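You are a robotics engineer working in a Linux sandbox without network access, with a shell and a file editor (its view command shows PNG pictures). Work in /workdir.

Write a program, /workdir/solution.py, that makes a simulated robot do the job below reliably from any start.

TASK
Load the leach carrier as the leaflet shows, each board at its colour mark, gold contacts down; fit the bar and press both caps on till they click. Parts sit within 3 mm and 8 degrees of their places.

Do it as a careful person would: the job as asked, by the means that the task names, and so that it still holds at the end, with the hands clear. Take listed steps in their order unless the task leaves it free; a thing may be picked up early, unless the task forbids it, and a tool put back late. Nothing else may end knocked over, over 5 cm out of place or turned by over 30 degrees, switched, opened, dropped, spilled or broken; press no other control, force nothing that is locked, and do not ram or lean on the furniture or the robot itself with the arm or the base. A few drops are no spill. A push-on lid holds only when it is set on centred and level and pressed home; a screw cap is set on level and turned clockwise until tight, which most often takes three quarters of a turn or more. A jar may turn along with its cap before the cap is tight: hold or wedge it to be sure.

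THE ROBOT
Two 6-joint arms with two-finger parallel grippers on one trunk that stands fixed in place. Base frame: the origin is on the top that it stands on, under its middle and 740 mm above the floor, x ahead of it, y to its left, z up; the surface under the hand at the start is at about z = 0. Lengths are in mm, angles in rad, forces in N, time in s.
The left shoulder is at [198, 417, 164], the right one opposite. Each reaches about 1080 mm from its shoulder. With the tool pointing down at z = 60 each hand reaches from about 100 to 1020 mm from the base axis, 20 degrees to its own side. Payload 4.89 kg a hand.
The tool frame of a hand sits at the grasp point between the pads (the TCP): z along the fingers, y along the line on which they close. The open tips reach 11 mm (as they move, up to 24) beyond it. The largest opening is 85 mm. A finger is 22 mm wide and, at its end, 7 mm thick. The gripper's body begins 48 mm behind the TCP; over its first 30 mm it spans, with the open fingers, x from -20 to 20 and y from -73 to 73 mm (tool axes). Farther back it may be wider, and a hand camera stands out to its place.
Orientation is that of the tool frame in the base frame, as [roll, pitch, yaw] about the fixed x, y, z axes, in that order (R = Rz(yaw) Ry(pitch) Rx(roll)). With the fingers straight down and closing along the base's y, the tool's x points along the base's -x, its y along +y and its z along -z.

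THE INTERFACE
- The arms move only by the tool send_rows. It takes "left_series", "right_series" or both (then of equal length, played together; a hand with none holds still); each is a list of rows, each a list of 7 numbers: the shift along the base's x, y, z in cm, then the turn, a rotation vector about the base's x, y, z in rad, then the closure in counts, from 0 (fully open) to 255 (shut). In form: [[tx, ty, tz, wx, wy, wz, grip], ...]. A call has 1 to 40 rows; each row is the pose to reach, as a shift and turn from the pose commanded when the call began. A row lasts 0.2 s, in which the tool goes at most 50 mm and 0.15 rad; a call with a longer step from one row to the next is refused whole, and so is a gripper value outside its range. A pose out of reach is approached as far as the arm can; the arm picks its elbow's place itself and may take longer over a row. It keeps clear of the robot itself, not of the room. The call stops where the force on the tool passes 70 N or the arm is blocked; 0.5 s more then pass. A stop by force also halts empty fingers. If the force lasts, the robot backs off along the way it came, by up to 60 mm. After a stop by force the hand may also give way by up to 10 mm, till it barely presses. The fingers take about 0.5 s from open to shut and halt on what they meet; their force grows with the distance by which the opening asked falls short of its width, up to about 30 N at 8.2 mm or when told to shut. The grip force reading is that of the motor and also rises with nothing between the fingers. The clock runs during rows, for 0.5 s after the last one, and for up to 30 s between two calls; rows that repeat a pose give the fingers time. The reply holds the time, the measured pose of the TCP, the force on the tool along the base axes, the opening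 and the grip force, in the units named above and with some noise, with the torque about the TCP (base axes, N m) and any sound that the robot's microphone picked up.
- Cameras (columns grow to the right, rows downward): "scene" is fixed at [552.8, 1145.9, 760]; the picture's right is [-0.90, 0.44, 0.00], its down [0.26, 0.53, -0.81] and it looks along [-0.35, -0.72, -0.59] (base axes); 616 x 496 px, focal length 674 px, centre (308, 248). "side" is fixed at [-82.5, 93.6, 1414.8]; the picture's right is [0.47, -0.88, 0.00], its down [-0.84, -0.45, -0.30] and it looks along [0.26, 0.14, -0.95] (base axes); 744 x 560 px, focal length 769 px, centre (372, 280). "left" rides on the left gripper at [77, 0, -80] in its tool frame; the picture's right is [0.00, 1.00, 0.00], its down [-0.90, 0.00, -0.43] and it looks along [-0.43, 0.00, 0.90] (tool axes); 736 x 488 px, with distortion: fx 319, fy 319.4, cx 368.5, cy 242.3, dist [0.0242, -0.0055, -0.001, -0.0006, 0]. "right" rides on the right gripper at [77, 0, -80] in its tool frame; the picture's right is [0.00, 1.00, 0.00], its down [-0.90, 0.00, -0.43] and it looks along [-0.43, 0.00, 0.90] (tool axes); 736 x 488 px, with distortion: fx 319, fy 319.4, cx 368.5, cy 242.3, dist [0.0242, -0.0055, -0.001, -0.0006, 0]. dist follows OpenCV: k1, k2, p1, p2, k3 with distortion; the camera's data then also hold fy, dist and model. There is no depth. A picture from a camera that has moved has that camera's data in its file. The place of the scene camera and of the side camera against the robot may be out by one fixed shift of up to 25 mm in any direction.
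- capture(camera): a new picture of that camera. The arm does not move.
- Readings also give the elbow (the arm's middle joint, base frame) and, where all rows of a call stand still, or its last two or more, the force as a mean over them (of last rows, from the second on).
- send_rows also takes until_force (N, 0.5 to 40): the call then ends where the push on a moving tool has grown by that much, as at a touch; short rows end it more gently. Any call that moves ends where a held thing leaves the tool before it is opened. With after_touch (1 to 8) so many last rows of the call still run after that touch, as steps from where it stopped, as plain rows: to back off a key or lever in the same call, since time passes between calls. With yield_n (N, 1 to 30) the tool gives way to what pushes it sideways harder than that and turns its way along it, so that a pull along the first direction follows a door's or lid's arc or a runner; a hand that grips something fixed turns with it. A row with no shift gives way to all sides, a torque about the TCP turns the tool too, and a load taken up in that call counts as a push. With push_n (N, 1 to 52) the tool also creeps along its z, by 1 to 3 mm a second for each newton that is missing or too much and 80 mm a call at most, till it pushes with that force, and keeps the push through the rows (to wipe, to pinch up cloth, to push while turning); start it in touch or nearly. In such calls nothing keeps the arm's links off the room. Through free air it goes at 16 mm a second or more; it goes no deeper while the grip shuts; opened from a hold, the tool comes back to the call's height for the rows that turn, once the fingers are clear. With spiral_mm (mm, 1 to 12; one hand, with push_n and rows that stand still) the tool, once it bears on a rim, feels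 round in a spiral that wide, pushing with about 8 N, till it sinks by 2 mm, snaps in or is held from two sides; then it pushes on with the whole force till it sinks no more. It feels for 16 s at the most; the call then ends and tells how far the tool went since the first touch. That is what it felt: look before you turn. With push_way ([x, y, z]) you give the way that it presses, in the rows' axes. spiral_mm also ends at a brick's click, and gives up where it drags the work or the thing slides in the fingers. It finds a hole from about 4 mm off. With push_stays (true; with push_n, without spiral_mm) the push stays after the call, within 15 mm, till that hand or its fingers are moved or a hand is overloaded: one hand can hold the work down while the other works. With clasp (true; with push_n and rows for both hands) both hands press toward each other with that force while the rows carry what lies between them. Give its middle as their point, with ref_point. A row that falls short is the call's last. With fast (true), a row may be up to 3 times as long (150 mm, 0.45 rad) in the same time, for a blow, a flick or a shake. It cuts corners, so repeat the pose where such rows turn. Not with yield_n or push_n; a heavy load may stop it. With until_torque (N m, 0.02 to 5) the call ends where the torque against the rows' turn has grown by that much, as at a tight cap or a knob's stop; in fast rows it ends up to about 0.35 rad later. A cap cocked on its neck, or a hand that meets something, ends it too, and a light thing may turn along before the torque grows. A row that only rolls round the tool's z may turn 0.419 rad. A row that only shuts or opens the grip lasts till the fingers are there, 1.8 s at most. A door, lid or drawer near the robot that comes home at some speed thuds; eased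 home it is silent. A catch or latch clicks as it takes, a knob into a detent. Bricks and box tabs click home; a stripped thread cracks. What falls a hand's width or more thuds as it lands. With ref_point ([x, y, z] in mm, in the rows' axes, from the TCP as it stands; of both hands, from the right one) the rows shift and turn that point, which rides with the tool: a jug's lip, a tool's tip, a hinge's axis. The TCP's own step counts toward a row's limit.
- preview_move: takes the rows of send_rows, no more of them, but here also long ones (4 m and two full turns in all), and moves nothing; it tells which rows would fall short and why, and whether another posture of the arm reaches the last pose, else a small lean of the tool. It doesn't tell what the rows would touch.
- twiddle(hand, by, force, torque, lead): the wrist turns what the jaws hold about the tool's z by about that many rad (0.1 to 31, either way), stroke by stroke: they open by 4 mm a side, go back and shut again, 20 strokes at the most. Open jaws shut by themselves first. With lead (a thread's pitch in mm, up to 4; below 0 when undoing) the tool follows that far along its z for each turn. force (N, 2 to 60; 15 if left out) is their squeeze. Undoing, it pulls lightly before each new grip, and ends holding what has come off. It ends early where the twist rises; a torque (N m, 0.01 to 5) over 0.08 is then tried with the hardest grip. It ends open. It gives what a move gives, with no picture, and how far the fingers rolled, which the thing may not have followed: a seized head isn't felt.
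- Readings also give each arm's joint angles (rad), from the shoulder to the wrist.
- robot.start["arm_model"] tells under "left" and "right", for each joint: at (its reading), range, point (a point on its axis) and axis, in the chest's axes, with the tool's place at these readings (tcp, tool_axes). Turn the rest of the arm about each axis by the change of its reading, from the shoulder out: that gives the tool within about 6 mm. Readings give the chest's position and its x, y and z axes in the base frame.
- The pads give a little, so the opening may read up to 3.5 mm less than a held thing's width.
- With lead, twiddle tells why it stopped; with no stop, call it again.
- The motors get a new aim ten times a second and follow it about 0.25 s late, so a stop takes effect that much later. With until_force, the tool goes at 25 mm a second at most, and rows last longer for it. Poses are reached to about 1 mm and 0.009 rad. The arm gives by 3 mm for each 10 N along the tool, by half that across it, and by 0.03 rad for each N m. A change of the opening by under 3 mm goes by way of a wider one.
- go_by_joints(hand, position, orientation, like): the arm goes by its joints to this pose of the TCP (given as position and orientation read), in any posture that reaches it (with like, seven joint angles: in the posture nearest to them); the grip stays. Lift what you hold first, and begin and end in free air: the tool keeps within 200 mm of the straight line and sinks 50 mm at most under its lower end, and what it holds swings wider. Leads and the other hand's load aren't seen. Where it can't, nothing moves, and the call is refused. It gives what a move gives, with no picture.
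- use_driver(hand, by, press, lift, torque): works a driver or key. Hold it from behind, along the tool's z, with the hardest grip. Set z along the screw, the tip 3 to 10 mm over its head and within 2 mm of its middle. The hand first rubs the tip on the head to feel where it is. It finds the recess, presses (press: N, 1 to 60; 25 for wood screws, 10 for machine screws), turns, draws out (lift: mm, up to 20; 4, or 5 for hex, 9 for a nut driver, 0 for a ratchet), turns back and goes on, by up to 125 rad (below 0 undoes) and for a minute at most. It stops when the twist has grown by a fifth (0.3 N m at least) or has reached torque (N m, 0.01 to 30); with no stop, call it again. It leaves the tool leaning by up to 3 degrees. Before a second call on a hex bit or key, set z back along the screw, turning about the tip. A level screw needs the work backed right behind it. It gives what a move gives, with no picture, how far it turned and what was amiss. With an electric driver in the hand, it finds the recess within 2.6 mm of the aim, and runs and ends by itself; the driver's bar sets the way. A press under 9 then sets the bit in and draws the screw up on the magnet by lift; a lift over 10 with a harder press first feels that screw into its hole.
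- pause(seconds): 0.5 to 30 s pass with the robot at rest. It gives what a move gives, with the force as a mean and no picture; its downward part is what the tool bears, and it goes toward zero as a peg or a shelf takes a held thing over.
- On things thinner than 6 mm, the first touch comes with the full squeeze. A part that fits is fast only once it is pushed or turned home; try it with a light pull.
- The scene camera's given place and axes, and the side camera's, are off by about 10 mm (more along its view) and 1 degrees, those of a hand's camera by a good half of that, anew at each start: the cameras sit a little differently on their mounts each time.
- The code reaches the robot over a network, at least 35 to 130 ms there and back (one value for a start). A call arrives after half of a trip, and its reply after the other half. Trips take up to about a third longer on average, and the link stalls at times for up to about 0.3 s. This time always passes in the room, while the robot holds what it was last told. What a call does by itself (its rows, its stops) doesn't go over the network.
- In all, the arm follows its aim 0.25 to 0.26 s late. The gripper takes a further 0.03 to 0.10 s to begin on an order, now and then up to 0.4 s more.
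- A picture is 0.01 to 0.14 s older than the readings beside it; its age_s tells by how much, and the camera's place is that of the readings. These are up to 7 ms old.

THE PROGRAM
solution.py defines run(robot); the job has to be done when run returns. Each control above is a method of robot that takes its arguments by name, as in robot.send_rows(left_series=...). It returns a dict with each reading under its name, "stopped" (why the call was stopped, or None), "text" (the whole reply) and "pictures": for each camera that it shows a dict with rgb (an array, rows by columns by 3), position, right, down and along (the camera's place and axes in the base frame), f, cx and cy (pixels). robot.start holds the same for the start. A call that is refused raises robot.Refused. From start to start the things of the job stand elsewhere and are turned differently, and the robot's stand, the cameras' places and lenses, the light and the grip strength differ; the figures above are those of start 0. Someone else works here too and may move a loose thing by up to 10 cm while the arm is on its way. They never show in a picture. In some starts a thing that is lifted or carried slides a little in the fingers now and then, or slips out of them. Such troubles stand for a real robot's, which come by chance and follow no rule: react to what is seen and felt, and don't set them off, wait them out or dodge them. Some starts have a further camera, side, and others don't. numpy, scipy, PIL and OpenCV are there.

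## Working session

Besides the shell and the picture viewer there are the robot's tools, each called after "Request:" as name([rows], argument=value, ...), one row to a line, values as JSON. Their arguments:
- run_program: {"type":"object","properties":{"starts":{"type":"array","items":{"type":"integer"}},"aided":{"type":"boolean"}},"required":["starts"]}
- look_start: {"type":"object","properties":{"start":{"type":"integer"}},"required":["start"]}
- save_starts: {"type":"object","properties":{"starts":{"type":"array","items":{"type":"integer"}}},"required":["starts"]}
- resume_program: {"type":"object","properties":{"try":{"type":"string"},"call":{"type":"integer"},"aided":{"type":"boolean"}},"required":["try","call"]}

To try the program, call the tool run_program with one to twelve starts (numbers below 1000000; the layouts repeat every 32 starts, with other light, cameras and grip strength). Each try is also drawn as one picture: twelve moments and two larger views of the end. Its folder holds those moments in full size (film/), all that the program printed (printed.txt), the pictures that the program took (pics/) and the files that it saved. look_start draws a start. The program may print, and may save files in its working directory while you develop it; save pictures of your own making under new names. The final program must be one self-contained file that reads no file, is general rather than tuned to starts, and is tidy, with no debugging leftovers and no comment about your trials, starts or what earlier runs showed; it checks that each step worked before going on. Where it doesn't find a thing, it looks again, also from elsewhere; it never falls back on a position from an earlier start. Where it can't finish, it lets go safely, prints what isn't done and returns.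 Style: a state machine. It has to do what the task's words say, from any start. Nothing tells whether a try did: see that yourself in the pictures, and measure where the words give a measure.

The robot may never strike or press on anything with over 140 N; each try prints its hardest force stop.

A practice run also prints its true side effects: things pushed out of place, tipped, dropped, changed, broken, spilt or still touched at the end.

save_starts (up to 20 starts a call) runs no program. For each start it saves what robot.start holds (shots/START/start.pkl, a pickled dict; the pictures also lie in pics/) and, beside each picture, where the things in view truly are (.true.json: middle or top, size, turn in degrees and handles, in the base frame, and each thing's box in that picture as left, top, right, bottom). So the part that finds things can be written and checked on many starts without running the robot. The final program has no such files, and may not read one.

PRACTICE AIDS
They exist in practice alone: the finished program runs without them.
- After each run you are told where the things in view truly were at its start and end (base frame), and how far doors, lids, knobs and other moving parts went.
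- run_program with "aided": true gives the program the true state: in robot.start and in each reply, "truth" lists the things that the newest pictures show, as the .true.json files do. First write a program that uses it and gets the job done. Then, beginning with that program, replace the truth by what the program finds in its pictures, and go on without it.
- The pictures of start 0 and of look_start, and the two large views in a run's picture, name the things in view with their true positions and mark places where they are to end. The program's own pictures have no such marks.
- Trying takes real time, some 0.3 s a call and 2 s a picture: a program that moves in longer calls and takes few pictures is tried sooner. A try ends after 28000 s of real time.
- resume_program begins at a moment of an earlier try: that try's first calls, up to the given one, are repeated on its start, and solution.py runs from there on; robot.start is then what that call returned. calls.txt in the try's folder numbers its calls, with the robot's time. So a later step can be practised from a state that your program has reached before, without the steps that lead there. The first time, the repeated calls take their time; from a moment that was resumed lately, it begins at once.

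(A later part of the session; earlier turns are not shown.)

```bash
cd /workdir && cat src/p1_geometry.py src/p4_hand.py
```

```text
"""Loads the leach carrier: dividers, boards, clamp bar and caps, in the leaflet's order.

Everything is found with the two hand cameras, which are first calibrated on the carrier.
Lengths are in mm and angles in rad; a pose is a 4 x 4 matrix in the base frame.
"""
import itertools
from dataclasses import dataclass, field
from enum import Enum, auto

import cv2
import numpy as np
from scipy.optimize import least_squares
from scipy.spatial.transform import Rotation

# The carrier and the racks are trays with like slots. A tray's x runs across its slots and its y
# along them; the carrier's x points to its red end.
TRAY_TOP = 17.0
TRAY_HALF_WIDTH = 74.9
SLOT_HALF_MOUTH = 3.35
STOP_TOP = 14.0
SLOT_FLOOR = 8.0
CARRIER_PITCH = 20.0
CARRIER_HALF_LENGTH = 141.0
RACK_PITCH = 22.0
POST_X = 128.0
POST_SHOULDER = 39.0
PIN_TOP = 58.0

# A board's frame lies in the middle of its top edge, with x along it and y toward its chips.
BOARD_HEIGHT = 30.0
BOARD_TOP = SLOT_FLOOR + BOARD_HEIGHT
BOARD_LENGTH = {"yellow": 140.0, "green": 133.35, "blue": 67.6, "red": 133.35}
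HALF_SLOT_Y = 35.9
LOADING_ORDER = ("yellow", "green", "blue", "red")
SLOT_COLOURS = 3 * ["green"] + ["yellow"] + 3 * ["blue"] + ["yellow"] + 3 * ["red"]

BAR_HALF_LENGTH = 142.5
BAR_HALF_WIDTH = 15.0
BAR_THICKNESS = 8.0
BAR_HOLE_RADIUS = 4.8
HANDLE_TOP = 48.0
HANDLE_WIDTH = 14.0
CAP_RADIUS = 11.0
CAP_HEIGHT = 16.0

# The robot.
ARM_BASE = {"left": np.array([60.0, 420.0]), "right": np.array([60.0, -420.0])}
MAST = np.array([0.0, 0.0])
SHOULDER_HEIGHT = 164.0
WRIST_OFFSET = 127.0
WRIST_LENGTH = 242.0
CAMERA_LEAN = 0.445
FULL_GAP = 85.0
BENCH_GREY = np.array([108.0, 111.0, 115.0])
BENCH_MIDDLE = np.array([270.0, 130.0, 0.0])
WORK_AREA = ((20.0, 620.0), (-400.0, 660.0))
CAP_AREA = ((-20.0, 720.0), (-460.0, 720.0))


class Trouble(Exception):
    """A step did not work out."""


def pose(x=0.0, y=0.0, z=0.0, yaw=0.0, pitch=0.0, roll=0.0):
    result = np.eye(4)
    result[:3, :3] = Rotation.from_euler("xyz", [roll, pitch, yaw]).as_matrix()
    result[:3, 3] = x, y, z
    return result


def twist(vector):
    """The pose for a rotation vector followed by a shift."""
    result = np.eye(4)
    result[:3, :3] = Rotation.from_rotvec(vector[:3]).as_matrix()
    result[:3, 3] = vector[3:]
    return result


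def shifted(frame, shift):
    result = frame.copy()
    result[:3, 3] += shift
    return result


def raised(frame, height):
    return shifted(frame, (0.0, 0.0, height))


def inverse(frame):
    return np.linalg.inv(frame)


def apply(frame, points):
    return np.asarray(points, float) @ frame[:3, :3].T + frame[:3, 3]


def turn_between(start, end):
    return Rotation.from_matrix(end[:3, :3] @ start[:3, :3].T).as_rotvec()


def heading(frame):
    """The yaw of a frame, read from its y axis."""
    return np.arctan2(-frame[0, 1], frame[1, 1])


def wrap(angle):
    return (angle + np.pi) % (2 * np.pi) - np.pi


def distance(a, b):
    return float(np.linalg.norm(np.asarray(a)[:2] - np.asarray(b)[:2]))


def lattice(xs, ys, zs):
    """All points with these coordinates, as an n x 3 array."""
    return np.stack(np.meshgrid(xs, ys, zs, indexing="ij"), -1).reshape(-1, 3).astype(float)


def circle(count):
    angles = np.arange(count) * 2 * np.pi / count
    return np.stack([np.cos(angles), np.sin(angles), np.zeros(count)], 1)


FINGERS_DOWN = pose(yaw=np.pi, roll=np.pi)
HALF_TURN = pose(yaw=np.pi)
CAMERA_ON_TOOL = pose(77.0, 0.0, -80.0, pitch=-CAMERA_LEAN) @ pose(yaw=np.pi / 2)


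def tool_pose(x, y, z, yaw=0.0, pitch=0.0):
    """A tool pointing down, its camera behind it as seen along yaw."""
    return pose(x, y, z, yaw, pitch) @ FINGERS_DOWN


def tip_reach(gap):
    """How far the fingertips stand beyond the TCP at this opening."""
    return 24.0 - 13.0 * (max(gap, 0.0) / FULL_GAP) ** 2.5


FINGERTIPS = (0.0, 0.0, tip_reach(0.0))


def lowest_tip(tool):
    """The level of the lowest corner of the shut fingertips."""
    return apply(tool, np.add(FINGERTIPS, [(-11, 0, 0), (11, 0, 0)]))[:, 2].min()


@dataclass(eq=False)
class Berth:
    """The room for one board in a tray."""
    tray: "Tray"
    x: float
    y: float
    colour: str
    chips: int = 1
    filled: bool = False

    @property
    def length(self):
        return BOARD_LENGTH[self.colour]

    @property
    def frame(self):
        return self.tray.frame @ pose(self.x, self.y, BOARD_TOP, -self.chips * np.pi / 2)


@dataclass(eq=False)
class Tray:
    frame: np.ndarray
    slots: int
    is_carrier: bool = False
    berths: list = field(default_factory=list)
    bar_fitted: bool = False

    @property
    def slot_xs(self):
        pitch = CARRIER_PITCH if self.is_carrier else RACK_PITCH
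        return (np.arange(self.slots) - (self.slots - 1) / 2) * pitch

    @property
    def half_length(self):
        return CARRIER_HALF_LENGTH if self.is_carrier else self.slots * RACK_PITCH / 2

    @property
    def centre(self):
        return self.frame[:3, 3]

    @property
    def corners(self):
        return apply(self.frame, lattice([-self.half_length, self.half_length],
                                         [-TRAY_HALF_WIDTH, TRAY_HALF_WIDTH], [TRAY_TOP]))

    def covers(self, points, margin=0.0):
        local = np.abs(apply(inverse(self.frame), points))
        return (local[..., 0] < self.half_length + margin) & (local[..., 1] < TRAY_HALF_WIDTH + margin)

    def blocks(self):
        """What stands on the tray, as boxes (lowest corner, highest corner) in its frame."""
        boxes = [((b.x - 2.0, b.y - b.length / 2 - 1, TRAY_TOP), (b.x + 2.0, b.y + b.length / 2 + 1, BOARD_TOP + 1))
                 for b in self.berths if b.filled]
        if self.is_carrier:
            boxes += [((x - 12, -12, TRAY_TOP), (x + 12, 12, PIN_TOP + 6)) for x in (-POST_X, POST_X)]
        if self.bar_fitted:
            boxes += [((-145, -17, POST_SHOULDER), (145, 17, POST_SHOULDER + BAR_THICKNESS)),
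                      ((-57, -8, POST_SHOULDER), (57, 8, POST_SHOULDER + HANDLE_TOP))]
        return boxes

    def in_sight(self, eye, points):
        """Which points nothing on the tray hides from the eye, all in the tray's frame."""
        clear = np.ones(len(points), bool)
        rays = eye - points
        rays[np.abs(rays) < 1e-6] = 1e-6
        for low, high in self.blocks():
            a, b = (np.array(low) - points) / rays, (np.array(high) - points) / rays
            enter, leave = np.minimum(a, b).max(1), np.maximum(a, b).min(1)
            clear &= (enter > leave) | (leave <= 0)
        return clear


def berths_of(tray, x, colour):
    ys = (-HALF_SLOT_Y, HALF_SLOT_Y) if colour == "blue" else (0.0,)
    return [Berth(tray, x, y, colour) for y in ys]


def new_carrier(frame):
    carrier = Tray(frame, len(SLOT_COLOURS), is_carrier=True)
    for x, colour in zip(carrier.slot_xs, SLOT_COLOURS):
        carrier.berths += berths_of(carrier, x, colour)
    return carrier


# ---------------------------------------------------------------------------------------------
# The hands

SAFE_HEIGHT = 115.0
PARK = {"left": tool_pose(150, 180, 640, -0.8), "right": tool_pose(350, -470, 380, 0.0)}
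OPEN_GROUND = {"left": (410.0, 340.0), "right": (370.0, -60.0)}
TOO_STRAINED = 12.0
ROWS_PER_CALL = 22


class Dropped(Trouble):
    """A held thing left the fingers."""


def viewpoint(target, yaw, height, lean):
    """The tool pose whose camera, facing along yaw, looks at the target from this height."""
    tool = tool_pose(0, 0, 0, yaw, CAMERA_LEAN - lean)
    back = height * np.tan(lean)
    eye = np.asarray(target, float) + (-back * np.cos(yaw), -back * np.sin(yaw), height)
    return shifted(tool, eye - (tool @ CAMERA_ON_TOOL)[:3, 3])


def leaflet_overlap(tool):
    """How far the gripper or its camera reaches into the room where the leaflet leans."""
    hull = apply(tool, [(x, y, z) for x, ys, z in ((-20, 75, -48), (20, 75, -48), (100, 25, -65)) for y in (-ys, ys)])
    return max(0.0, np.max(hull[:, 0] - 0.5 * hull[:, 2]) - 480.0)


class Hand:
    """One arm. Every move is reckoned from the measured pose, so that servo errors don't add up."""

    def __init__(self, robot, name):
        self.robot, self.name = robot, name
        self.handedness = 1 if name == "left" else -1
        self.lens = robot.start["pictures"][name]
        self.mount, self.gains = None, 1.0
        self.grip = 0
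        self.holding = self.heard_click = False
        self._note(robot.start)

    def _note(self, reply):
        roll, pitch, yaw = reply[self.name + "_orientation"]
        self.tool = pose(*reply[self.name + "_position"], yaw, pitch, roll)
        self.gap = reply[self.name + "_finger_gap"]
        self.joints = reply[self.name + "_joint angles"]

    @property
    def parked(self):
        return np.linalg.norm(self.tool[:3, 3] - PARK[self.name][:3, 3]) < 15

    def camera_at(self, tool, gap=None):
        return Camera(self.lens, tool, self.gap if gap is None else gap, self.mount)

    def look(self):
        return View(self.robot.capture(camera=self.name)["pictures"][self.name], self.gap, self.mount, self.gains)

    # Judging poses

    def _wrist(self, tool):
        """The wrist's distance from the arm's axis, its height, and the yaw that leaves it unwound."""
        wrist = apply(tool, (0, 0, -WRIST_LENGTH))
        dx, dy = wrist[:2] - ARM_BASE[self.name]
        radius = max(np.hypot(dx, dy), WRIST_OFFSET + 1)
        return radius, wrist[2], np.arctan2(dy, dx) + self.handedness * np.arcsin(WRIST_OFFSET / radius)

    def strain(self, tool):
        """Zero for an easy pose, more as it nears the limits of the arm or the robot's own body."""
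        radius, height, neutral = self._wrist(tool)
        stretch = np.hypot(np.sqrt(radius ** 2 - WRIST_OFFSET ** 2) - 100, height - SHOULDER_HEIGHT)
        winding = abs(wrap(heading(tool) - neutral))
        strain = max(0, 250 - radius) / 6 + max(0, stretch - 780) / 5 + max(0, winding - 2.7) * 40 + 0.1 * winding
        for point in apply(tool, [(0, 0, 0), (90, 0, -80)]):
            for spot, room in ((ARM_BASE["left"], 170), (ARM_BASE["right"], 170), (MAST, 130)):
                strain += max(0, room - distance(point, spot)) / 15
        return strain

    def _rows(self, poses):
        rows, last = [], np.zeros(3)
        for target in poses:
            turn = turn_between(self.tool, target)
            other_way = turn - 2 * np.pi * unit(turn)
            last = other_way if np.linalg.norm(other_way - last) < np.linalg.norm(turn - last) else turn
            rows.append([*map(float, (target[:3, 3] - self.tool[:3, 3]) / 10), *map(float, last), self.grip])
        return {self.name + "_series": rows}

    def _path(self, stops, step, turn_step, unwind):
        """Poses along straight lines through the stops. With unwind, turns respect the wrist's range."""
        path, start = [], self.tool
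        by_joints = self.handedness * (self.joints[6] - self.joints[0])
        start_yaw = by_joints + wrap(heading(start) - by_joints)
        for end in stops:
            anchor = self._wrist(end)[2] if unwind else start_yaw
            end_yaw = anchor + wrap(heading(end) - anchor)
            upright = pose(yaw=-start_yaw) @ start
            lean = turn_between(upright, pose(yaw=-end_yaw) @ end)
            shift = end[:3, 3] - start[:3, 3]
            count = int(max(np.linalg.norm(shift) / step,
                            (abs(end_yaw - start_yaw) + np.linalg.norm(lean)) / turn_step)) + 1
            for share in np.arange(1, count + 1) / count:
                between = pose(yaw=start_yaw + share * (end_yaw - start_yaw)) @ twist([*share * lean, 0, 0, 0]) @ upright
                between[:3, 3] = start[:3, 3] + share * shift
                path.append(between)
            start, start_yaw = end, end_yaw
        return path

    def can_pass(self, stops, unwind=False):
        try:
            reply = self.robot.preview_move(**self._rows(self._path(stops, 150.0, 0.7, unwind)))
        except self.robot.Refused:
            return False
        return "fall short" not in reply["text"]

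    def route(self, target):
        """Stops that lead to the target above everything on the bench, or None."""
        rise, fall = (raised(p, max(0.0, SAFE_HEIGHT - p[2, 3])) for p in (self.tool, target))
        middle = tool_pose(*OPEN_GROUND[self.name], max(rise[2, 3], fall[2, 3], 200.0), -0.4 * self.handedness)
        for detour in ([], [middle]):
            if self.can_pass([rise, *detour, fall, target], unwind=True):
                return [rise, *detour, fall, target]
        return None

    # Moving

    def _send(self, poses, **options):
        reply = self.robot.send_rows(**self._rows(poses), **options)
        self._note(reply)
        self.heard_click = "click" in reply["text"]
        if self.holding and (self.gap < 0.7 or "left the" in (reply["stopped"] or "")):
            self.holding = False
            raise Dropped("a part slipped out of the fingers")
        if reply["stopped"] and not options:
            raise Trouble(f"the {self.name} arm was stopped: {reply['stopped']}")
        return reply

    def move(self, *stops, unwind=False):
        path = self._path(stops, 42.0, 0.13, unwind) + 3 * [stops[-1]]
        while path:
            count = len(path) if len(path) <= ROWS_PER_CALL + 3 else ROWS_PER_CALL
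            self._send(path[:count])
            path = path[count:]
        if np.linalg.norm(self.tool[:3, 3] - stops[-1][:3, 3]) > 10:
            raise Trouble(f"the {self.name} arm fell short")

    def rise(self, height=SAFE_HEIGHT):
        if self.tool[2, 3] < height - 12:
            self.move(raised(self.tool, height - self.tool[2, 3]))

    def try_travel(self, target):
        stops = self.route(target)
        if stops:
            self.rise()
            self.move(*stops[1:], unwind=True)
        return bool(stops)

    def travel(self, target):
        if not self.try_travel(target):
            raise Trouble(f"the {self.name} arm finds no way")

    def settle(self, target, point, room):
        """Brings a point that rides with the tool to where the target pose has it, to within room
        along the fingers' width, across them and in height."""
        level = pose(yaw=heading(target))[:3, :3]
        for attempt in range(10):
            miss = apply(target, point) - apply(self.tool, point)
            turn = np.linalg.norm(turn_between(self.tool, target))
            if np.all(np.abs(miss @ level) < np.multiply(room, 1 + 0.1 * attempt)) and turn < 0.009:
                break
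            self.move(target if turn > 0.006 else shifted(self.tool, miss))
        trace_log("settled", attempt, np.round((apply(self.tool, point) - apply(target, point)) @ level, 2), np.round(turn_between(self.tool, target) @ level * 1000, 1))  #DBG

    def feel(self, shift, force, step=2.0):
        """Shifts the tool until the force has grown by that much, and tells whether it has."""
        path = self._path([shifted(self.tool, shift)], max(step, np.linalg.norm(shift) / 35), 1.0, False)
        return bool(self._send(path, until_force=force)["stopped"])

    def feel_down(self, z, force, step=2.0):
        """Lowers the TCP to this level or to a touch, and tells whether it touched."""
        return self.feel((0.0, 0.0, z - self.tool[2, 3]), force, step)

    def set_gap(self, gap):
        self.grip = int(round(255 * (1 - gap / FULL_GAP)))
        self.holding = False
        self._send([self.tool] * 3)

    def grasp(self, least, most):
        """Shuts the fingers and tells whether what they hold is of the expected thickness."""
        self.set_gap(0.0)
        self.holding = least < self.gap < most
        return self.holding
```

```bash
cd /workdir && cat src/p5_job.py
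```

```text
# ---------------------------------------------------------------------------------------------
# Choosing a grasp

GRIP_DEPTH = 16.0
PICK_GAP = 6.5
RELEASE_GAP = 5.7
HOVER = 60.0
BAR_GRASP = tool_pose(0.0, 0.0, HANDLE_TOP - 18.0 + tip_reach(HANDLE_WIDTH))
GRIPPER_OUTLINE = np.r_[lattice([-12, 0, 12], [-45, -35, -25, 25, 35, 45], [0]), lattice([60, 80, 100], [-25, 0, 25], [0])]


@dataclass
class Transfer:
    """One board's way from a berth to another. grasp is the tool's pose in the board's frame."""
    hand: Hand
    source: Berth
    target: Berth
    grasp: np.ndarray
    held: np.ndarray = None
    height: float = 0.0


def board_grasps(length):
    """Tool poses in a board's frame, each with a cost."""
    offsets = (0.0, 15.0) if length < 100 else (0.0, 30.0, 48.0, -12.0)
    for yaw, offset, tilt in itertools.product((0.0, np.pi), offsets, (0.0, 0.2, -0.2, 0.35, -0.35)):
        tips = pose(yaw=yaw) @ tool_pose(-offset, 0.0, -GRIP_DEPTH, 0.0, tilt)
        yield abs(offset) / 50 + 6 * abs(tilt), tips @ pose(z=-tip_reach(0.0))


def cap_grasps(foot, yaw=0.0):
    """Tool poses that hold an upright cap with its foot at this point."""
    return [tool_pose(*foot + (0, 0, 3.0 + tip_reach(2 * CAP_RADIUS)), yaw + k * np.pi / 6) for k in range(12)]


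def clears_posts(tool, tray):
    fingers = apply(inverse(tray.frame) @ tool, [(0, 0, 10), (0, 0, -10)])
    return not tray.is_carrier or np.all((np.abs(fingers[:, 0]) < 90) | (np.abs(fingers[:, 1]) > 27))


def rank_transfers(hand, sources, targets):
    """The hand's ways to bring one of these boards to one of these berths, the easiest first."""
    ranked = []
    for cost, grasp in board_grasps(sources[0].length):
        strains = {berth: hand.strain(berth.frame @ grasp) + leaflet_overlap(berth.frame @ grasp) / 3
                   for berth in sources + targets if clears_posts(berth.frame @ grasp, berth.tray)}
        for source, target in itertools.product(sources, targets):
            if target in strains and max(strains[source], strains[target]) < TOO_STRAINED:
                ranked.append((cost + strains[source] + strains[target], Transfer(hand, source, target, grasp)))
    return sorted(ranked, key=lambda entry: entry[0])


# ---------------------------------------------------------------------------------------------
# The state machine

class State(Enum):
    SURVEY = auto()
    CALIBRATE = auto()
    READ_RACKS = auto()
    CHOOSE_BOARD = auto()
    PICK_BOARD = auto()
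    INSERT_BOARD = auto()
    CHECK_BOARD = auto()
    RESEAT_BOARD = auto()
    PICK_BAR = auto()
    FIT_BAR = auto()
    PICK_CAP = auto()
    FIT_CAP = auto()
    PRESS_CAP = auto()
    WITHDRAW = auto()
    END = auto()


class Job:
    def __init__(self, robot):
        self.hands = [Hand(robot, "left"), Hand(robot, "right")]
        self.hand = self.hands[0]
        self.carrier = new_carrier(np.eye(4))
        self.racks = []
        self.transfer = None
        self.grasp = None
        self.bare_posts = [-POST_X, POST_X]
        self.post = None

    # Looking about

    def use(self, hand):
        """Puts this hand to work and the other out of its way."""
        for other in self.hands:
            if other is not hand and not other.parked:
                other.travel(PARK[other.name])
        self.hand = hand

    def views(self, poses, hands=None, most=4):
        """Pictures from the easiest of these tool poses, by the hand at work first."""
        for hand in hands or sorted(self.hands, key=lambda h: h is not self.hand):
            costs = [hand.strain(tool) + leaflet_overlap(tool) / 3 + 0.15 * k for k, tool in enumerate(poses)]
            for k in np.argsort(costs)[:most]:
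                if costs[k] < TOO_STRAINED:
                    self.use(hand)
                    if hand.try_travel(poses[k]):
                        hand.set_gap(FULL_GAP) if hand.grip and not hand.holding else None
                        yield hand.look()

    def overviews(self):
        """Pictures of the whole bench, each from another place."""
        left = self.hands[0]
        yield from self.views([PARK["left"]], [left])
        for spot, yaw in (((330, 300, 0), -1.0), ((330, -60, 0), 0.8), ((300, 120, 0), 0.0)):
            yield from itertools.islice(self.views([viewpoint(spot, yaw + turn, 520, 0.2) for turn in (0, 0.5, -0.5)]), 1)

    def views_over(self, point, height, yaw=0.0):
        """Pictures from straight above a point, facing along yaw or against it if that is easy."""
        turns = np.radians([0, 180, 25, -25, 155, -155, 55, -55, 125, -125, 90, -90])
        return self.views([viewpoint(point, yaw + turn, height, 0.1) for turn in turns], most=3)

    def relocate(self, tray):
        """Finds a tray again that is not where it was."""
        for view in self.views_over(tray.centre, 290 if tray.is_carrier else 230, heading(tray.frame) + np.pi / 2):
            if tray.is_carrier:
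                rough = spot_carrier(view, tray, tray.centre, 120)
                frame = None if rough is None else fit_carrier(view, tray, rough, 8.0)
            else:
                frame = spot_boards(view, tray, tray.centre, 120)
            if frame is not None:
                tray.frame = frame
                return
        raise Trouble("a tray is lost from sight")

    # The states

    def survey(self):
        for view in self.overviews():
            frame = spot_carrier(view, self.carrier, BENCH_MIDDLE, 230)
            if frame is not None:
                self.carrier.frame = frame
                return State.CALIBRATE
        raise Trouble("the carrier is nowhere to be seen")

    def calibrate(self):
        carrier, evidence = self.carrier, 0.0
        for hand in sorted(self.hands, key=lambda h: h is not self.hand):
            views = []
            for quarter, (aside, height, lean) in enumerate(2 * [(100, 300, 0.15), (0, 175, 0.6)]):
                yaw = heading(carrier.frame) + quarter * np.pi / 2
                poses = [viewpoint(apply(carrier.frame @ pose(yaw=quarter * np.pi / 2), (0, share * aside, TRAY_TOP)),
                                   yaw + turn, height + more, lean + leaning)
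                         for share in (1, 0)
                         for more, leaning in ((0, 0), (20, 0.25), (50, -0.3)) for turn in (0, 0.3, -0.3)]
                views += itertools.islice(self.views(poses, [hand]), 1)
            result = calibrate(views, carrier)
            if result is None:
                raise Trouble(f"the {hand.name} camera could not be calibrated")
            hand.mount, carrier.frame = result
            hand.gains = white_balance(views, carrier)
            evidence += sum(mark_evidence(view, carrier) for view in views)
            trace_log("marks", evidence)  #DBG
        if abs(evidence) < 0.5:
            raise Trouble("the carrier's colour marks cannot be read")
        if evidence < 0:
            carrier.frame = carrier.frame @ HALF_TURN
        return State.READ_RACKS

    def read_racks(self):
        for overview in self.overviews():
            for middle in spot_racks(overview, self.carrier):
                if not any(rack.covers(middle, 20.0) for rack in self.racks):
                    self.add_rack(middle)
            if all(len(self.boards(colour)) >= len(self.gaps(colour)) for colour in LOADING_ORDER):
                return State.CHOOSE_BOARD
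        raise Trouble("not all boards were found")

    def add_rack(self, middle):
        rack = next(filter(None, (identify_rack(view, middle) for view in self.views_over(middle, 190))), None)
        if rack is None:
            return
        poses = [viewpoint(rack.centre + (0, 0, BOARD_TOP), heading(rack.frame) + turn, 200, lean)
                 for lean in (0.55, 0.7) for turn in (0, np.pi, 0.4, -0.4, np.pi + 0.4, np.pi - 0.4)]
        for view in self.views(poses):
            berths = read_rack(view, rack)
            if berths:
                rack.berths = berths
                trace_log("RACK", np.round(rack.centre, 1), round(np.degrees(heading(rack.frame)), 1), [(b.colour[0], b.chips, b.filled) for b in rack.berths])  #DBG
                self.racks.append(rack)
                return

    def boards(self, colour):
        return [berth for rack in self.racks for berth in rack.berths if berth.filled and berth.colour == colour]

    def gaps(self, colour):
        return [berth for berth in self.carrier.berths if not berth.filled and berth.colour == colour]

    def plan(self, sources, targets):
        """The easiest transfer that a hand can really make, or None."""
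        rankings = [rank_transfers(hand, sources, targets) for hand in self.hands]
        rankings = sorted(filter(None, rankings), key=lambda r: r[0][0] + 1.5 * (r[0][1].hand is not self.hand))
        for ranking in rankings:
            self.use(ranking[0][1].hand)
            verdicts = {}
            for cost, transfer in ranking:
                for berth in (transfer.source, transfer.target):
                    key = berth, transfer.grasp.tobytes()
                    if key not in verdicts and len(verdicts) < 30:
                        verdicts[key] = bool(self.hand.route(raised(berth.frame @ transfer.grasp, -2.0)))
                    if not verdicts.get(key):
                        break
                else:
                    trace_log("PLAN", transfer.hand.name, transfer.source.colour, np.round(transfer.source.frame[:2, 3]), "->", transfer.target.x, transfer.target.y, "cost", round(cost, 1), "grasp", np.round(transfer.grasp[:3, 3]), np.round(transfer.grasp[0, 2], 2))  #DBG
                    return transfer
        return None

    def choose_board(self):
        colour = next((colour for colour in LOADING_ORDER if self.gaps(colour)), None)
        if colour is None:
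            return State.PICK_BAR
        # The board that is farthest from the right arm has the fewest berths to choose from.
        source = max(self.boards(colour), key=lambda b: distance(b.frame[:3, 3], ARM_BASE["right"]))
        self.transfer = self.plan([source], self.gaps(colour))
        if self.transfer is None:
            raise Trouble(f"no hand can bring a {colour} board to the carrier")
        return State.PICK_BOARD

    def pick_board(self):
        hand, source, grasp = self.hand, self.transfer.source, self.transfer.grasp
        hand.travel(raised(source.frame @ grasp, HOVER))
        hand.set_gap(PICK_GAP)
        view = hand.look()
        board = standing_board(view, source)
        if board is None or not rack_matches(view, source.tray):
            self.relocate(source.tray)
            return State.CHOOSE_BOARD
        hand.settle(raised(board @ grasp, GRIP_DEPTH + 5), FINGERTIPS, (1.5, 0.7, 2.0))
        if hand.feel_down((board @ grasp)[2, 3], 6.0) or not hand.grasp(0.8, 4.5):
            raise Trouble("the fingers missed a board")
        source.filled = False
        along, _, height = apply(inverse(hand.tool @ inverse(grasp)), board[:3, 3])
        self.transfer.held = inverse(grasp) @ pose(along, 0.0, height)
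        hand.rise()
        return State.INSERT_BOARD

    def sight_carrier(self, view):
        """Brings the carrier's frame up to date, and tells whether this view was enough for that."""
        frame = fit_carrier(view, self.carrier, self.carrier.frame)
        if frame is None:
            self.relocate(self.carrier)
        else:
            self.carrier.frame = frame
        return frame is not None

    def backdrops(self):
        """Tool poses from which the held board's end stands out against a plain strip of the carrier."""
        carrier, target, held = self.carrier, self.transfer.target, self.transfer.held
        taken = [berth.x for berth in carrier.berths if berth.filled]
        strips = [*(carrier.slot_xs[1:] - CARRIER_PITCH / 2), -120.0, 120.0]
        for x in sorted(strips, key=lambda x: abs(x - target.x) + 300 * any(abs(x - t) < 15 for t in taken)):
            board = shifted(target.frame, (x - target.x) * carrier.frame[:3, 0] + (0, 0, HOVER))
            eye = apply(inverse(board), self.hand.camera_at(board @ inverse(held)).eye)
            yield board @ pose(y=0.4 * eye[1]) @ inverse(held)

    def insert_board(self):
        hand, transfer = self.hand, self.transfer
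        target, shift = transfer.target, None
        for tool in itertools.islice((tool for tool in self.backdrops() if hand.try_travel(tool)), 3):
            view = hand.look()
            if not self.sight_carrier(view):
                return State.INSERT_BOARD
            shift = held_board_shift(view, view.tool @ transfer.held, target.length)
            trace_log("end shift", shift)  #DBG
            if shift is not None:
                break
        if shift is None:
            raise Trouble("the board in the fingers cannot be made out")
        transfer.held = transfer.held @ pose(shift)
        seat = target.frame @ inverse(transfer.held)
        bottom = apply(transfer.held, (0, 0, -BOARD_HEIGHT))
        entry = (TRAY_TOP + 1.5 if target.colour == "yellow" else STOP_TOP + 2.0) - SLOT_FLOOR
        hand.move(raised(seat, HOVER))
        if not hand.feel_down(seat[2, 3] + 14.0, 3.0, 4.0):
            hand.settle(raised(seat, entry), bottom, (0.3, 0.9, 0.9))
        hand.set_gap(RELEASE_GAP)
        target.filled = True
        return State.CHECK_BOARD

    def board_height(self, along):
        """How far the board's top edge stands above its seat, felt that far along from the grasp."""
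        hand, transfer = self.hand, self.transfer
        inward = -np.sign(transfer.target.x or 1.0) * self.carrier.frame[:3, 0]
        tool = shifted(transfer.target.frame @ pose(along) @ transfer.grasp, 3.0 * inward)
        touching = raised(tool, BOARD_TOP - lowest_tip(tool))
        hand.move(raised(hand.tool, max(0.0, BOARD_TOP + 13 - lowest_tip(hand.tool))), raised(touching, 13.0))
        hand.set_gap(0.0) if hand.grip < 255 else None
        if not hand.feel_down(touching[2, 3] - 4.0, 3.0, 1.5):
            raise Trouble("a board is not in its slot")
        trace_log("HEIGHT", along, round(lowest_tip(hand.tool) - BOARD_TOP, 2))  #DBG
        return lowest_tip(hand.tool) - BOARD_TOP

    def check_board(self):
        self.transfer.height = self.board_height(0.0)
        if self.transfer.height > 0.9:
            return State.RESEAT_BOARD
        self.hand.rise()
        return State.CHOOSE_BOARD

    def reseat_board(self):
        """Draws a board that rests on a stop toward its lower end."""
        hand, target, grasp = self.hand, self.transfer.target, self.transfer.grasp
        along = -np.sign(grasp[0, 3] or 1.0) * min(30.0, 0.3 * target.length)
        slope = (self.board_height(along) - self.transfer.height) / along
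        tool = raised(target.frame @ grasp, self.transfer.height + GRIP_DEPTH - 10.0)
        hand.move(raised(hand.tool, 10.0), raised(tool, 22.0))
        hand.set_gap(PICK_GAP)
        if hand.feel_down(tool[2, 3], 5.0) or not hand.grasp(0.8, 4.5):
            raise Trouble("a board that is not seated could not be gripped")
        hand.feel(-np.sign(slope) * 8.0 * target.frame[:3, 0] + (0, 0, 0.5), 2.5, 1.0)
        hand.set_gap(RELEASE_GAP)
        return State.CHECK_BOARD

    def easiest(self, hand, tools, cost=lambda tool: 0.0):
        """The easiest of these tool poses that the hand can reach, or None."""
        self.use(hand)
        tools = sorted((t for t in tools if hand.strain(t) < TOO_STRAINED), key=lambda t: hand.strain(t) + cost(t))
        return next((tool for tool in tools[:6] if hand.route(tool)), None)

    def bar_seats(self):
        return [self.carrier.frame @ pose(z=POST_SHOULDER, yaw=yaw) @ BAR_GRASP for yaw in (0.0, np.pi)]

    def pick_bar(self):
        trays = [self.carrier, *self.racks]
        bar = next((f for f in (spot_bar(view, trays) for view in self.overviews()) if f is not None), None)
        if bar is None:
            raise Trouble("the bar is nowhere to be seen")
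        for hand in reversed(self.hands):
            tool = self.easiest(hand, [bar @ BAR_GRASP, bar @ HALF_TURN @ BAR_GRASP])
            if tool is not None and self.easiest(hand, self.bar_seats()) is not None:
                break
        else:
            raise Trouble("no hand can bring the bar to the carrier")
        bar = tool @ inverse(BAR_GRASP)
        hand.travel(bar @ pose(-40.0, 0.0, 70.0) @ BAR_GRASP)
        hand.set_gap(FULL_GAP)
        bar = fit_bar(hand.look(), bar)
        if bar is None:
            raise Trouble("the bar is not where it was")
        hand.set_gap(28.0)
        hand.settle(raised(bar @ BAR_GRASP, 24.0), FINGERTIPS, (0.6, 1.0, 2.0))
        if hand.feel_down((bar @ BAR_GRASP)[2, 3], 6.0) or not hand.grasp(HANDLE_WIDTH - 4, HANDLE_WIDTH + 2):
            raise Trouble("the fingers missed the bar")
        along, _, height = apply(inverse(hand.tool @ inverse(BAR_GRASP)), bar[:3, 3])
        self.held = inverse(BAR_GRASP) @ pose(along, 0.0, height)
        hand.rise(SAFE_HEIGHT + 20)
        return State.FIT_BAR

    def fit_bar(self):
        hand = self.hand
        bar = self.easiest(hand, self.bar_seats()) @ inverse(BAR_GRASP)
        hand.travel(raised(bar @ inverse(self.held), 55.0))
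        if not self.sight_carrier(hand.look()):
            return State.FIT_BAR
        seat = turned_like(self.carrier.frame @ pose(z=POST_SHOULDER), bar) @ inverse(self.held)
        if not hand.feel_down(seat[2, 3] + 28.0, 4.0, 4.0):
            hand.settle(raised(seat, 22.0), self.held[:3, 3], (0.4, 0.4, 1.5))
            hand.feel_down(seat[2, 3] - 2.0, 5.0, 1.5)
        trace_log("BAR", np.round(apply(inverse(seat @ self.held) @ hand.tool, self.held[:3, 3]), 2))  #DBG
        hand.set_gap(28.0)
        self.carrier.bar_fitted = True
        hand.rise(SAFE_HEIGHT + 20)
        return State.PICK_CAP

    def cap_seats(self, post):
        foot = apply(self.carrier.frame, (post, 0.0, POST_SHOULDER + BAR_THICKNESS))
        return cap_grasps(foot, heading(self.carrier.frame))

    def pick_cap(self):
        if not self.bare_posts:
            return State.WITHDRAW
        for view in self.overviews():
            places = spot_caps(view, [self.carrier, *self.racks])[:len(self.bare_posts)]
            if places:
                break
        else:
            raise Trouble("no cap is to be seen")
        top = TopView(view, 0.0, CAP_AREA, 3.0)
        crowded = top.valid & ~top.bareness()
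        place = max(places, key=lambda p: distance(p, ARM_BASE["right"]))
        crowded &= ~top.near(place, 20)
        cost = lambda tool: 20 * top.pick(crowded, apply(tool, GRIPPER_OUTLINE)).mean() + leaflet_overlap(tool) / 20
        for hand, post in itertools.product(reversed(self.hands), self.bare_posts):
            tool = self.easiest(hand, cap_grasps(place), cost) if min(map(hand.strain, cap_grasps(place))) < 3 else None
            if tool is not None and self.easiest(hand, self.cap_seats(post)) is not None:
                break
        else:
            raise Trouble("no hand can bring a cap to the carrier")
        self.post = post
        hand.travel(raised(tool, 70.0))
        hand.set_gap(60.0)
        exact = fit_cap(hand.look(), place)
        if exact is None:
            raise Trouble("a cap is not where it was")
        tool = shifted(tool, exact - place)
        hand.set_gap(34.0)
        hand.settle(raised(tool, 18.0), FINGERTIPS, (0.6, 1.0, 2.0))
        if hand.feel_down(tool[2, 3], 6.0) or not hand.grasp(2 * CAP_RADIUS - 4, 2 * CAP_RADIUS + 2):
            raise Trouble("the fingers missed a cap")
        self.held = pose(*apply(inverse(hand.tool), exact) * (1, 0, 1))
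        hand.rise(SAFE_HEIGHT + 20)
        return State.FIT_CAP

    def fit_cap(self):
        hand, foot = self.hand, self.held[:3, 3]
        tool = self.easiest(hand, self.cap_seats(self.post))
        hand.travel(raised(tool, 50.0))
        if not self.sight_carrier(hand.look()):
            return State.FIT_CAP
        seat = shifted(tool, apply(self.carrier.frame, (self.post, 0.0, POST_SHOULDER + BAR_THICKNESS)) - apply(tool, foot))
        if not hand.feel_down(seat[2, 3] + 20.0, 4.0, 4.0):
            hand.settle(raised(seat, 14.0), foot, (0.4, 0.4, 1.5))
            for force in (4.0, 10.0, 10.0, 10.0):
                hand.feel_down(seat[2, 3] - 6.0, force, 1.0)
                trace_log("CAP", np.round(apply(hand.tool, foot) - apply(seat, foot), 2), hand.heard_click)  #DBG
                if hand.heard_click:
                    break
        hand.set_gap(34.0)
        hand.rise(SAFE_HEIGHT + 20)
        hand.look()  #DBG
        self.bare_posts.remove(self.post)
        return State.PICK_CAP

    def withdraw(self):
        self.hand.travel(PARK[self.hand.name])
        return State.END


def run(robot):
    job, state = Job(robot), State.SURVEY
    while state is not State.END:
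        checkpoint(job, state)  #DBG
        state = getattr(job, state.name.lower())()
```

```bash
cd /workdir && cat src/p2_vision.py
```

```text
# ---------------------------------------------------------------------------------------------
# Cameras and edge fitting

class Camera:
    """A hand camera at one place. mount is its measured error against the nominal mounting."""

    def __init__(self, lens, tool, gap, mount=None):
        self.lens, self.tool, self.gap = lens, tool, gap
        self.margin = 10.0 if mount is None else 3.0
        self.remount(np.zeros(6) if mount is None else mount)

    def remount(self, mount):
        self.frame = self.tool @ CAMERA_ON_TOOL @ twist(mount)
        self.eye = self.frame[:3, 3]

    def project(self, points):
        local = (np.asarray(points, float) - self.eye) @ self.frame[:3, :3]
        depth = np.maximum(local[..., 2], 1e-3)
        x, y = np.clip(local[..., 0] / depth, -2, 2), np.clip(local[..., 1] / depth, -2, 2)
        k1, k2, p1, p2, k3 = self.lens.get("dist", np.zeros(5))
        r2 = x * x + y * y
        gain = 1 + r2 * (k1 + r2 * (k2 + r2 * k3))
        x, y = x * gain + 2 * p1 * x * y + p2 * (r2 + 2 * x * x), y * gain + p1 * (r2 + 2 * y * y) + 2 * p2 * x * y
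        return np.stack([self.lens["cx"] + self.lens["f"] * x,
                         self.lens["cy"] + self.lens.get("fy", self.lens["f"]) * y], -1)

    def frames(self, points, border=6.0):
        """Which points fall within the picture."""
        pixels = self.project(points)
        size = np.array(self.lens["rgb"].shape[1::-1])
        return np.all((pixels > border) & (pixels < size - 1 - border), -1)

    def shows(self, points, border=6.0):
        """Which points fall within the picture and are not behind the gripper."""
        to_tool = inverse(self.tool)
        eye, local = apply(to_tool, self.eye), apply(to_tool, points)
        tip, half, m = tip_reach(self.gap), self.gap / 2, self.margin
        seen = self.frames(points, border)
        for x in (13.0, 0.0, -13.0):
            share = (eye[0] - x) / np.maximum(eye[0] - local[..., 0], 1e-3)
            y = np.abs(eye[1] + share * (local[..., 1] - eye[1]))
            z = eye[2] + share * (local[..., 2] - eye[2])
            finger = (z < tip + m) & (y > half - m) & (y < half + 14 + m)
            linkage = (z < tip - 34 + m) & (y < half + 55 + m) & (y > half - 25 - m)
            seen &= (share > 1) | ~(finger | linkage | (z < -44 + m))
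        return seen


class View(Camera):
    """A picture from a hand camera."""

    def __init__(self, picture, gap, mount=None, gains=1.0):
        nominal = np.eye(4)
        nominal[:3, :3] = Rotation.from_matrix(np.stack([picture[k] for k in ("right", "down", "along")], 1)).as_matrix()
        nominal[:3, 3] = picture["position"]
        super().__init__(picture, nominal @ inverse(CAMERA_ON_TOOL), gap, mount)
        self.rgb = np.asarray(picture["rgb"], np.float32) * gains
        self.grey = self.rgb[..., :2].mean(2)

    def sample(self, points, image=None):
        return read_pixels(self.rgb if image is None else image, self.project(points))


def read_pixels(image, pixels):
    """The image's values at an array of pixel places (n x 2 or n x m x 2)."""
    grid = pixels.astype(np.float32).reshape(pixels.shape[0], -1, 2)
    values = cv2.remap(image, grid, None, cv2.INTER_CUBIC, borderMode=cv2.BORDER_REPLICATE)
    return values.reshape(pixels.shape[:-1] + image.shape[2:])


def unit(vectors):
    return vectors / np.maximum(np.linalg.norm(vectors, axis=-1, keepdims=True), 1e-9)


def colour_masks(rgb):
    """For each colour of the job, which of these values have it."""
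    hsv = cv2.cvtColor(np.clip(rgb, 0, 255).astype(np.float32).reshape(-1, 1, 3), cv2.COLOR_RGB2HSV)
    hue, saturation, value = (hsv[..., k].reshape(rgb.shape[:-1]) for k in range(3))
    vivid = (saturation > 0.42) & (saturation * value > 14)
    return {"yellow": vivid & (hue > 34) & (hue < 62) & (saturation > 0.55),
            "green": vivid & (hue > 95) & (hue < 175),
            "blue": vivid & (hue > 205) & (hue < 260),
            "red": vivid & ((hue > 340) | (hue < 22)),
            "orange": vivid & (hue > 6) & (hue < 32) & (saturation > 0.55)}


@dataclass
class Edges:
    """Points on a thing's level edges, with normals toward the brighter side and a kind each."""
    points: np.ndarray
    normals: np.ndarray
    kinds: np.ndarray

    @staticmethod
    def join(parts):
        """parts holds (points, normal or normals, kind)."""
        return Edges(np.concatenate([p for p, _, _ in parts]),
                     np.concatenate([np.broadcast_to(np.asarray(n, float), p.shape) for p, n, _ in parts]),
                     np.concatenate([np.full(len(p), kind) for p, _, kind in parts]))

    def __getitem__(self, chosen):
        return Edges(self.points[chosen], self.normals[chosen], self.kinds[chosen])


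class Trace:
    """Where a view shows the edges that lie within reach (mm) of their expected places."""

    def __init__(self, view, frame, edges, reach):
        self.view = view
        edges = edges[view.shows(apply(frame, edges.points))]
        self.expected = edges.kinds
        self.edges, self.pixels, self.across, self.scale = edges, np.zeros((0, 2)), np.zeros((0, 2)), np.zeros(0)
        if len(edges.kinds):
            self._search(frame, reach)

    def _search(self, frame, reach):
        view, edges = self.view, self.edges
        pixels = view.project(apply(frame, edges.points))
        along = unit(view.project(apply(frame, edges.points + np.cross(edges.normals, (0, 0, 1.0)))) - pixels)
        across = along[:, ::-1] * (-1, 1)
        scale = np.sum(across * (view.project(apply(frame, edges.points + edges.normals)) - pixels), 1)
        across, scale = across * np.sign(scale)[:, None], np.abs(scale)
        limit = np.clip(reach * scale, 2.0, 45.0)
        offsets = np.arange(-limit.max() - 1, limit.max() + 1.01, 0.25)
        lines = pixels[:, None] + offsets[None, :, None] * across[:, None]
        profile = np.mean([read_pixels(view.grey, lines + k * along[:, None]) for k in (-1.2, 0, 1.2)], 0)
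        slope, offsets = profile[:, 6:] - profile[:, :-6], offsets[3:-3]
        inner = np.where(np.abs(offsets[1:-1]) <= limit[:, None], slope[:, 1:-1], 0)
        peaks = (inner >= slope[:, :-2]) & (inner > slope[:, 2:]) & (inner > 0.3 * inner.max(1, keepdims=True))
        # A slot's mouth is the outermost of the steps that lead down into the slot.
        outermost = peaks.shape[1] - np.argmax(peaks[:, ::-1], 1)
        best = np.where(edges.kinds == "slot", outermost, np.argmax(inner * peaks, 1) + 1)
        rows = np.arange(len(best))
        a, b, c = slope[rows, best - 1], slope[rows, best], slope[rows, best + 1]
        offset = offsets[best] + 0.25 * np.clip((a - c) / np.minimum(2 * (a - 2 * b + c), -1e-6), -1, 1)
        found = peaks.any(1) & (b > 2.0 + 0.035 * np.abs(profile).max(1))
        self.edges, self.across, self.scale = edges[found], across[found], scale[found]
        self.pixels = (pixels + offset[:, None] * across)[found]

    def errors(self, frame):
        """How far (mm) each found edge lies from where this frame puts it."""
        return np.sum((self.view.project(apply(frame, self.edges.points)) - self.pixels) * self.across, 1) / self.scale

    def support(self, frame, kind, tolerance=0.8):
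        """The number of points of this kind that agree with the frame, and their share."""
        agree = np.abs(self.errors(frame)) < np.maximum(tolerance, 0.8 / self.scale)
        count = int(np.sum(agree & (self.edges.kinds == kind)))
        return count, count / max(np.sum(self.expected == kind), 1)


def slid(frame, step):
    """The frame moved within its own xy plane; the turn is given as mm at 100 mm."""
    return frame @ pose(step[0], step[1], 0.0, step[2] / 100)


def fit_flat(trace, frame, softness):
    """The frame, slid and turned to match the trace best."""
    def errors(step):
        return np.r_[trace.errors(slid(frame, step)), 0.02 * step]
    return slid(frame, least_squares(errors, np.zeros(3), loss="cauchy", f_scale=softness).x)


def fit_mount(traces, frame, mount, softness):
    """The flat frame and the camera's mounting error that match the traces best."""
    def errors(x):
        for trace in traces:
            trace.view.remount(x[3:] * scales)
        return np.concatenate([t.errors(slid(frame, x[:3])) for t in traces] + [0.02 * x[3:]])
    scales = np.array([0.002, 0.002, 0.002, 1.0, 1.0, 1.0])
    best = least_squares(errors, np.r_[np.zeros(3), mount / scales], loss="cauchy", f_scale=softness).x
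    errors(best)
    return slid(frame, best[:3]), best[3:] * scales


class TopView:
    """A view redrawn as seen from above on the level z: rows run along x and columns along y."""

    def __init__(self, view, z, area=WORK_AREA, step=2.0):
        xs, ys = np.arange(*area[0], step), np.arange(*area[1], step)
        self.step = step
        self.points = lattice(xs, ys, [z]).reshape(len(xs), len(ys), 3)
        self.valid = view.shows(self.points, 2.0)
        for spot, radius in ((ARM_BASE["left"], 85), (ARM_BASE["right"], 85), (MAST, 55)):
            self.valid &= ~self.near(spot, radius)
        pixels_per_step = step * view.lens["f"] / (view.eye[2] - z)
        smooth = cv2.GaussianBlur(view.rgb, (0, 0), max(0.4 * pixels_per_step, 0.3))
        self.rgb = np.clip(view.sample(self.points, smooth), 0, 255)

    def near(self, point, radius):
        return np.linalg.norm(self.points[..., :2] - point[:2], axis=-1) < radius

    def against_bench(self, level):
        """The logarithm of a level against that of the bench, which fills much of any view."""
        level = np.log(level + 10)
        return level - (np.median(level[self.valid]) if self.valid.any() else 0.0)

    def paleness(self):
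        return np.clip(self.against_bench(self.rgb[..., :2].mean(2)) / 0.3, 0, 1)

    def darkness(self):
        return np.clip(-self.against_bench(self.rgb.min(2)) / 0.9, 0, 1)

    def bareness(self):
        """Where the view shows nothing but the grey bench."""
        level = self.rgb.max(2)
        return self.valid & (np.abs(self.against_bench(level) + 0.1) < 0.45) & (np.ptp(self.rgb, axis=2) < 4 + 0.2 * level)

    def pick(self, layer, points):
        """The layer's values at these points, zero outside the view."""
        cells = (np.asarray(points)[:, 1::-1] - self.points[0, 0, 1::-1]) / self.step
        return cv2.remap(layer.astype(np.float32), cells[None].astype(np.float32), None, cv2.INTER_NEAREST)[0]

    def best_box(self, contrast, half_size, allowed):
        """The box around an allowed middle in which contrast stands out most on all sides: (score, frame)."""
        side = int(np.hypot(*self.valid.shape))
        length, width = (int(round(2 * h / self.step)) for h in half_size)
        rim = int(round(12 / self.step))
        layers = np.dstack([self.valid, contrast * self.valid, allowed]).astype(np.float32)

        def attempt(angle):
            warp = cv2.getRotationMatrix2D((self.valid.shape[1] / 2, self.valid.shape[0] / 2), np.degrees(angle), 1)
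            warp[:, 2] += (side - np.array(self.valid.shape[::-1])) / 2
            turned = cv2.warpAffine(layers, warp, (side, side))
            body = cv2.blur(turned[..., :2], (width, length))
            inside = body[..., 1] / np.maximum(body[..., 0], 1e-3)
            flanks = []
            for axis, size, span in ((0, (width, rim), length), (1, (rim, length), width)):
                strip = cv2.blur(turned[..., :2], size)
                level = np.where(strip[..., 0] > 0.15, strip[..., 1] / np.maximum(strip[..., 0], 1e-3), np.nan)
                for sign in (-1, 1):
                    flanks.append(np.nan_to_num(inside - np.roll(level, sign * (span + rim + 2) // 2, axis), nan=0.2))
            score = np.min(flanks, 0) + np.mean(flanks, 0)
            score[(body[..., 0] < 0.6) | (turned[..., 2] < 0.5)] = -9
            _, value, _, spot = cv2.minMaxLoc(score)
            column, row = cv2.invertAffineTransform(warp) @ (spot[0] - 0.5 * (1 - width % 2),
                                                             spot[1] - 0.5 * (1 - length % 2), 1)
            x, y = self.points[0, 0, :2] + self.step * np.array([row, column])
            return value, angle, pose(x, y, 0.0, -angle)

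        rough = max((attempt(a) for a in np.radians(np.arange(0, 180, 6))), key=lambda r: r[0])
        score, _, frame = max((attempt(rough[1] + a) for a in np.radians([-3, -1.5, 0, 1.5, 3])), key=lambda r: r[0])
        return score, frame


def around(point, radius):
    return (point[0] - radius, point[0] + radius), (point[1] - radius, point[1] + radius)


# ---------------------------------------------------------------------------------------------
# The carrier

def carrier_edges(carrier, frame, view, with_slots):
    """The edges of the carrier that the view can show if the carrier lies at this frame."""
    xs, ys = np.arange(-136.0, 137.0, 4.0), np.arange(-68.0, 69.0, 4.0)
    eye, parts = apply(inverse(frame), view.eye), []
    for s in (-1, 1):
        # The ends are bevelled: a steep view shows the bevel's foot, a flat one its top.
        steep = CARRIER_HALF_LENGTH - s * eye[0] < 0.6 * (eye[2] - TRAY_TOP)
        x, z = (CARRIER_HALF_LENGTH + 1.5, TRAY_TOP - 2.5) if steep else (CARRIER_HALF_LENGTH, TRAY_TOP)
        parts.append((lattice([s * x], ys, [z]), (-s, 0, 0), "end"))
        parts.append((lattice(xs, [s * TRAY_HALF_WIDTH], [TRAY_TOP]), (0, -s, 0), "rail"))
        if with_slots:
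            mouths = lattice(carrier.slot_xs + s * SLOT_HALF_MOUTH, np.linspace(-62, 62, 16), [TRAY_TOP])
            parts.append((mouths, (s, 0, 0), "slot"))
    edges = Edges.join(parts)
    return edges[carrier.in_sight(eye, edges.points)]


def carrier_is_confirmed(trace, frame):
    """Whether enough edges are in view and all kinds agree with the frame, which a shift by a slot would not."""
    counts = {}
    for kind, least in (("rail", 0.7), ("end", 0.45), ("slot", 0.55)):
        counts[kind], share = trace.support(frame, kind, 1.2 if kind == "end" else 0.8)
        if share < least and np.sum(trace.expected == kind) >= 10:
            return False
    return counts["rail"] >= 8 and (counts["slot"] >= 30 or counts["end"] >= 12)


def fit_carrier(view, carrier, guess, reach=6.0):
    """The carrier's exact frame near the guess, or None if the view doesn't show it there."""
    frame = guess
    for span, with_slots, softness in ((reach, False, 1.5), (reach / 2, False, 0.7), (2.5, True, 0.5), (1.5, True, 0.25)):
        trace = Trace(view, frame, carrier_edges(carrier, frame, view, with_slots), span)
        frame = fit_flat(trace, frame, softness)
    trace_log("fit", np.round(frame[:2, 3], 2), round(np.degrees(heading(frame)), 2), [(k, n, round(s, 2)) for k in ("rail", "end", "slot") for n, s in [trace.support(frame, k)]])  #DBG
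    near = distance(frame[:3, 3], guess[:3, 3]) < reach + 4
    return frame if near and carrier_is_confirmed(trace, frame) else None


def turned_like(frame, other):
    """The frame, turned by half a turn if that brings it nearer to the other."""
    return frame if frame[:3, 0] @ other[:3, 0] >= 0 else frame @ HALF_TURN


def spot_carrier(view, carrier, point, radius):
    """A rough frame for the carrier, its middle within radius of the point; or None."""
    top = TopView(view, TRAY_TOP, around(point, radius + 180), 3.0)
    score, frame = top.best_box(top.paleness(), (CARRIER_HALF_LENGTH, TRAY_HALF_WIDTH), top.near(point, radius))
    trace_log("spot", round(score, 2), np.round(frame[:2, 3], 1), round(np.degrees(heading(frame)), 1))  #DBG
    return turned_like(frame, carrier.frame) if score > 0.4 else None


def mark_evidence(view, carrier):
    """Above zero if the marks on a side face show red toward the carrier's x, below zero if green."""
    eye = apply(inverse(carrier.frame), view.eye)
    if abs(eye[1]) < TRAY_HALF_WIDTH + 0.1 * eye[2]:
        return 0.0
    evidence = 0.0
    for x, colour in zip(carrier.slot_xs, SLOT_COLOURS):
        points = apply(carrier.frame, lattice(x + np.arange(-5.0, 6.0), [np.sign(eye[1]) * TRAY_HALF_WIDTH],
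                                              np.arange(4.0, 14.0)))
        if colour in ("red", "green") and view.shows(points).all():
            masks = colour_masks(view.sample(points))
            evidence += np.sign(x) * (masks["red"].mean() - masks["green"].mean())
    return evidence


def calibrate(views, carrier):
    """The camera's mounting error and the carrier's frame from several views of it, or None."""
    def refine(group, frame, mount, stages):
        for span, with_slots, softness in stages:
            traces = [Trace(view, frame, carrier_edges(carrier, frame, view, with_slots), span) for view in group]
            frame, mount = fit_mount(traces, frame, mount, softness)
        return [trace for trace in traces if carrier_is_confirmed(trace, frame)], frame, mount

    close = [(5, False, 1.0), (2.5, True, 0.5), (1.5, True, 0.3)]
    found = []
    for view in views:
        rough = spot_carrier(view, carrier, carrier.centre, 45)
        if rough is not None:
            found += refine([view], rough, np.zeros(6), [(15, False, 2.5)] + close)[0]
    if not found:
        return None
    frame, mount = carrier.frame, np.zeros(6)
    for softness in (20.0, 3.0, 0.5):
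        frame, mount = fit_mount(found, frame, mount, softness)
    for view in views:
        view.remount(mount)
    confirmed, frame, mount = refine(views, frame, mount, [(8, False, 1.0)] + close)
    trace_log("calibrated", len(found), len(confirmed), np.round(mount, 4).tolist(), np.round(frame[:2, 3], 2), round(np.degrees(heading(frame)), 2), [round(np.median(np.abs(t.errors(frame))), 2) for t in confirmed])  #DBG
    return (mount, frame) if len(confirmed) >= 3 else None


def white_balance(views, carrier):
    """Gains for the three channels that give the bench round the carrier its usual grey."""
    ring = apply(carrier.frame, lattice(np.arange(-200.0, 201, 8), np.arange(-140.0, 141, 8), [0.0]))
    ring = ring[~carrier.covers(ring, 15.0)]
    values = np.concatenate([view.sample(ring[view.shows(ring)]) for view in views])
    return (BENCH_GREY / np.median(values, 0)).astype(np.float32)
```

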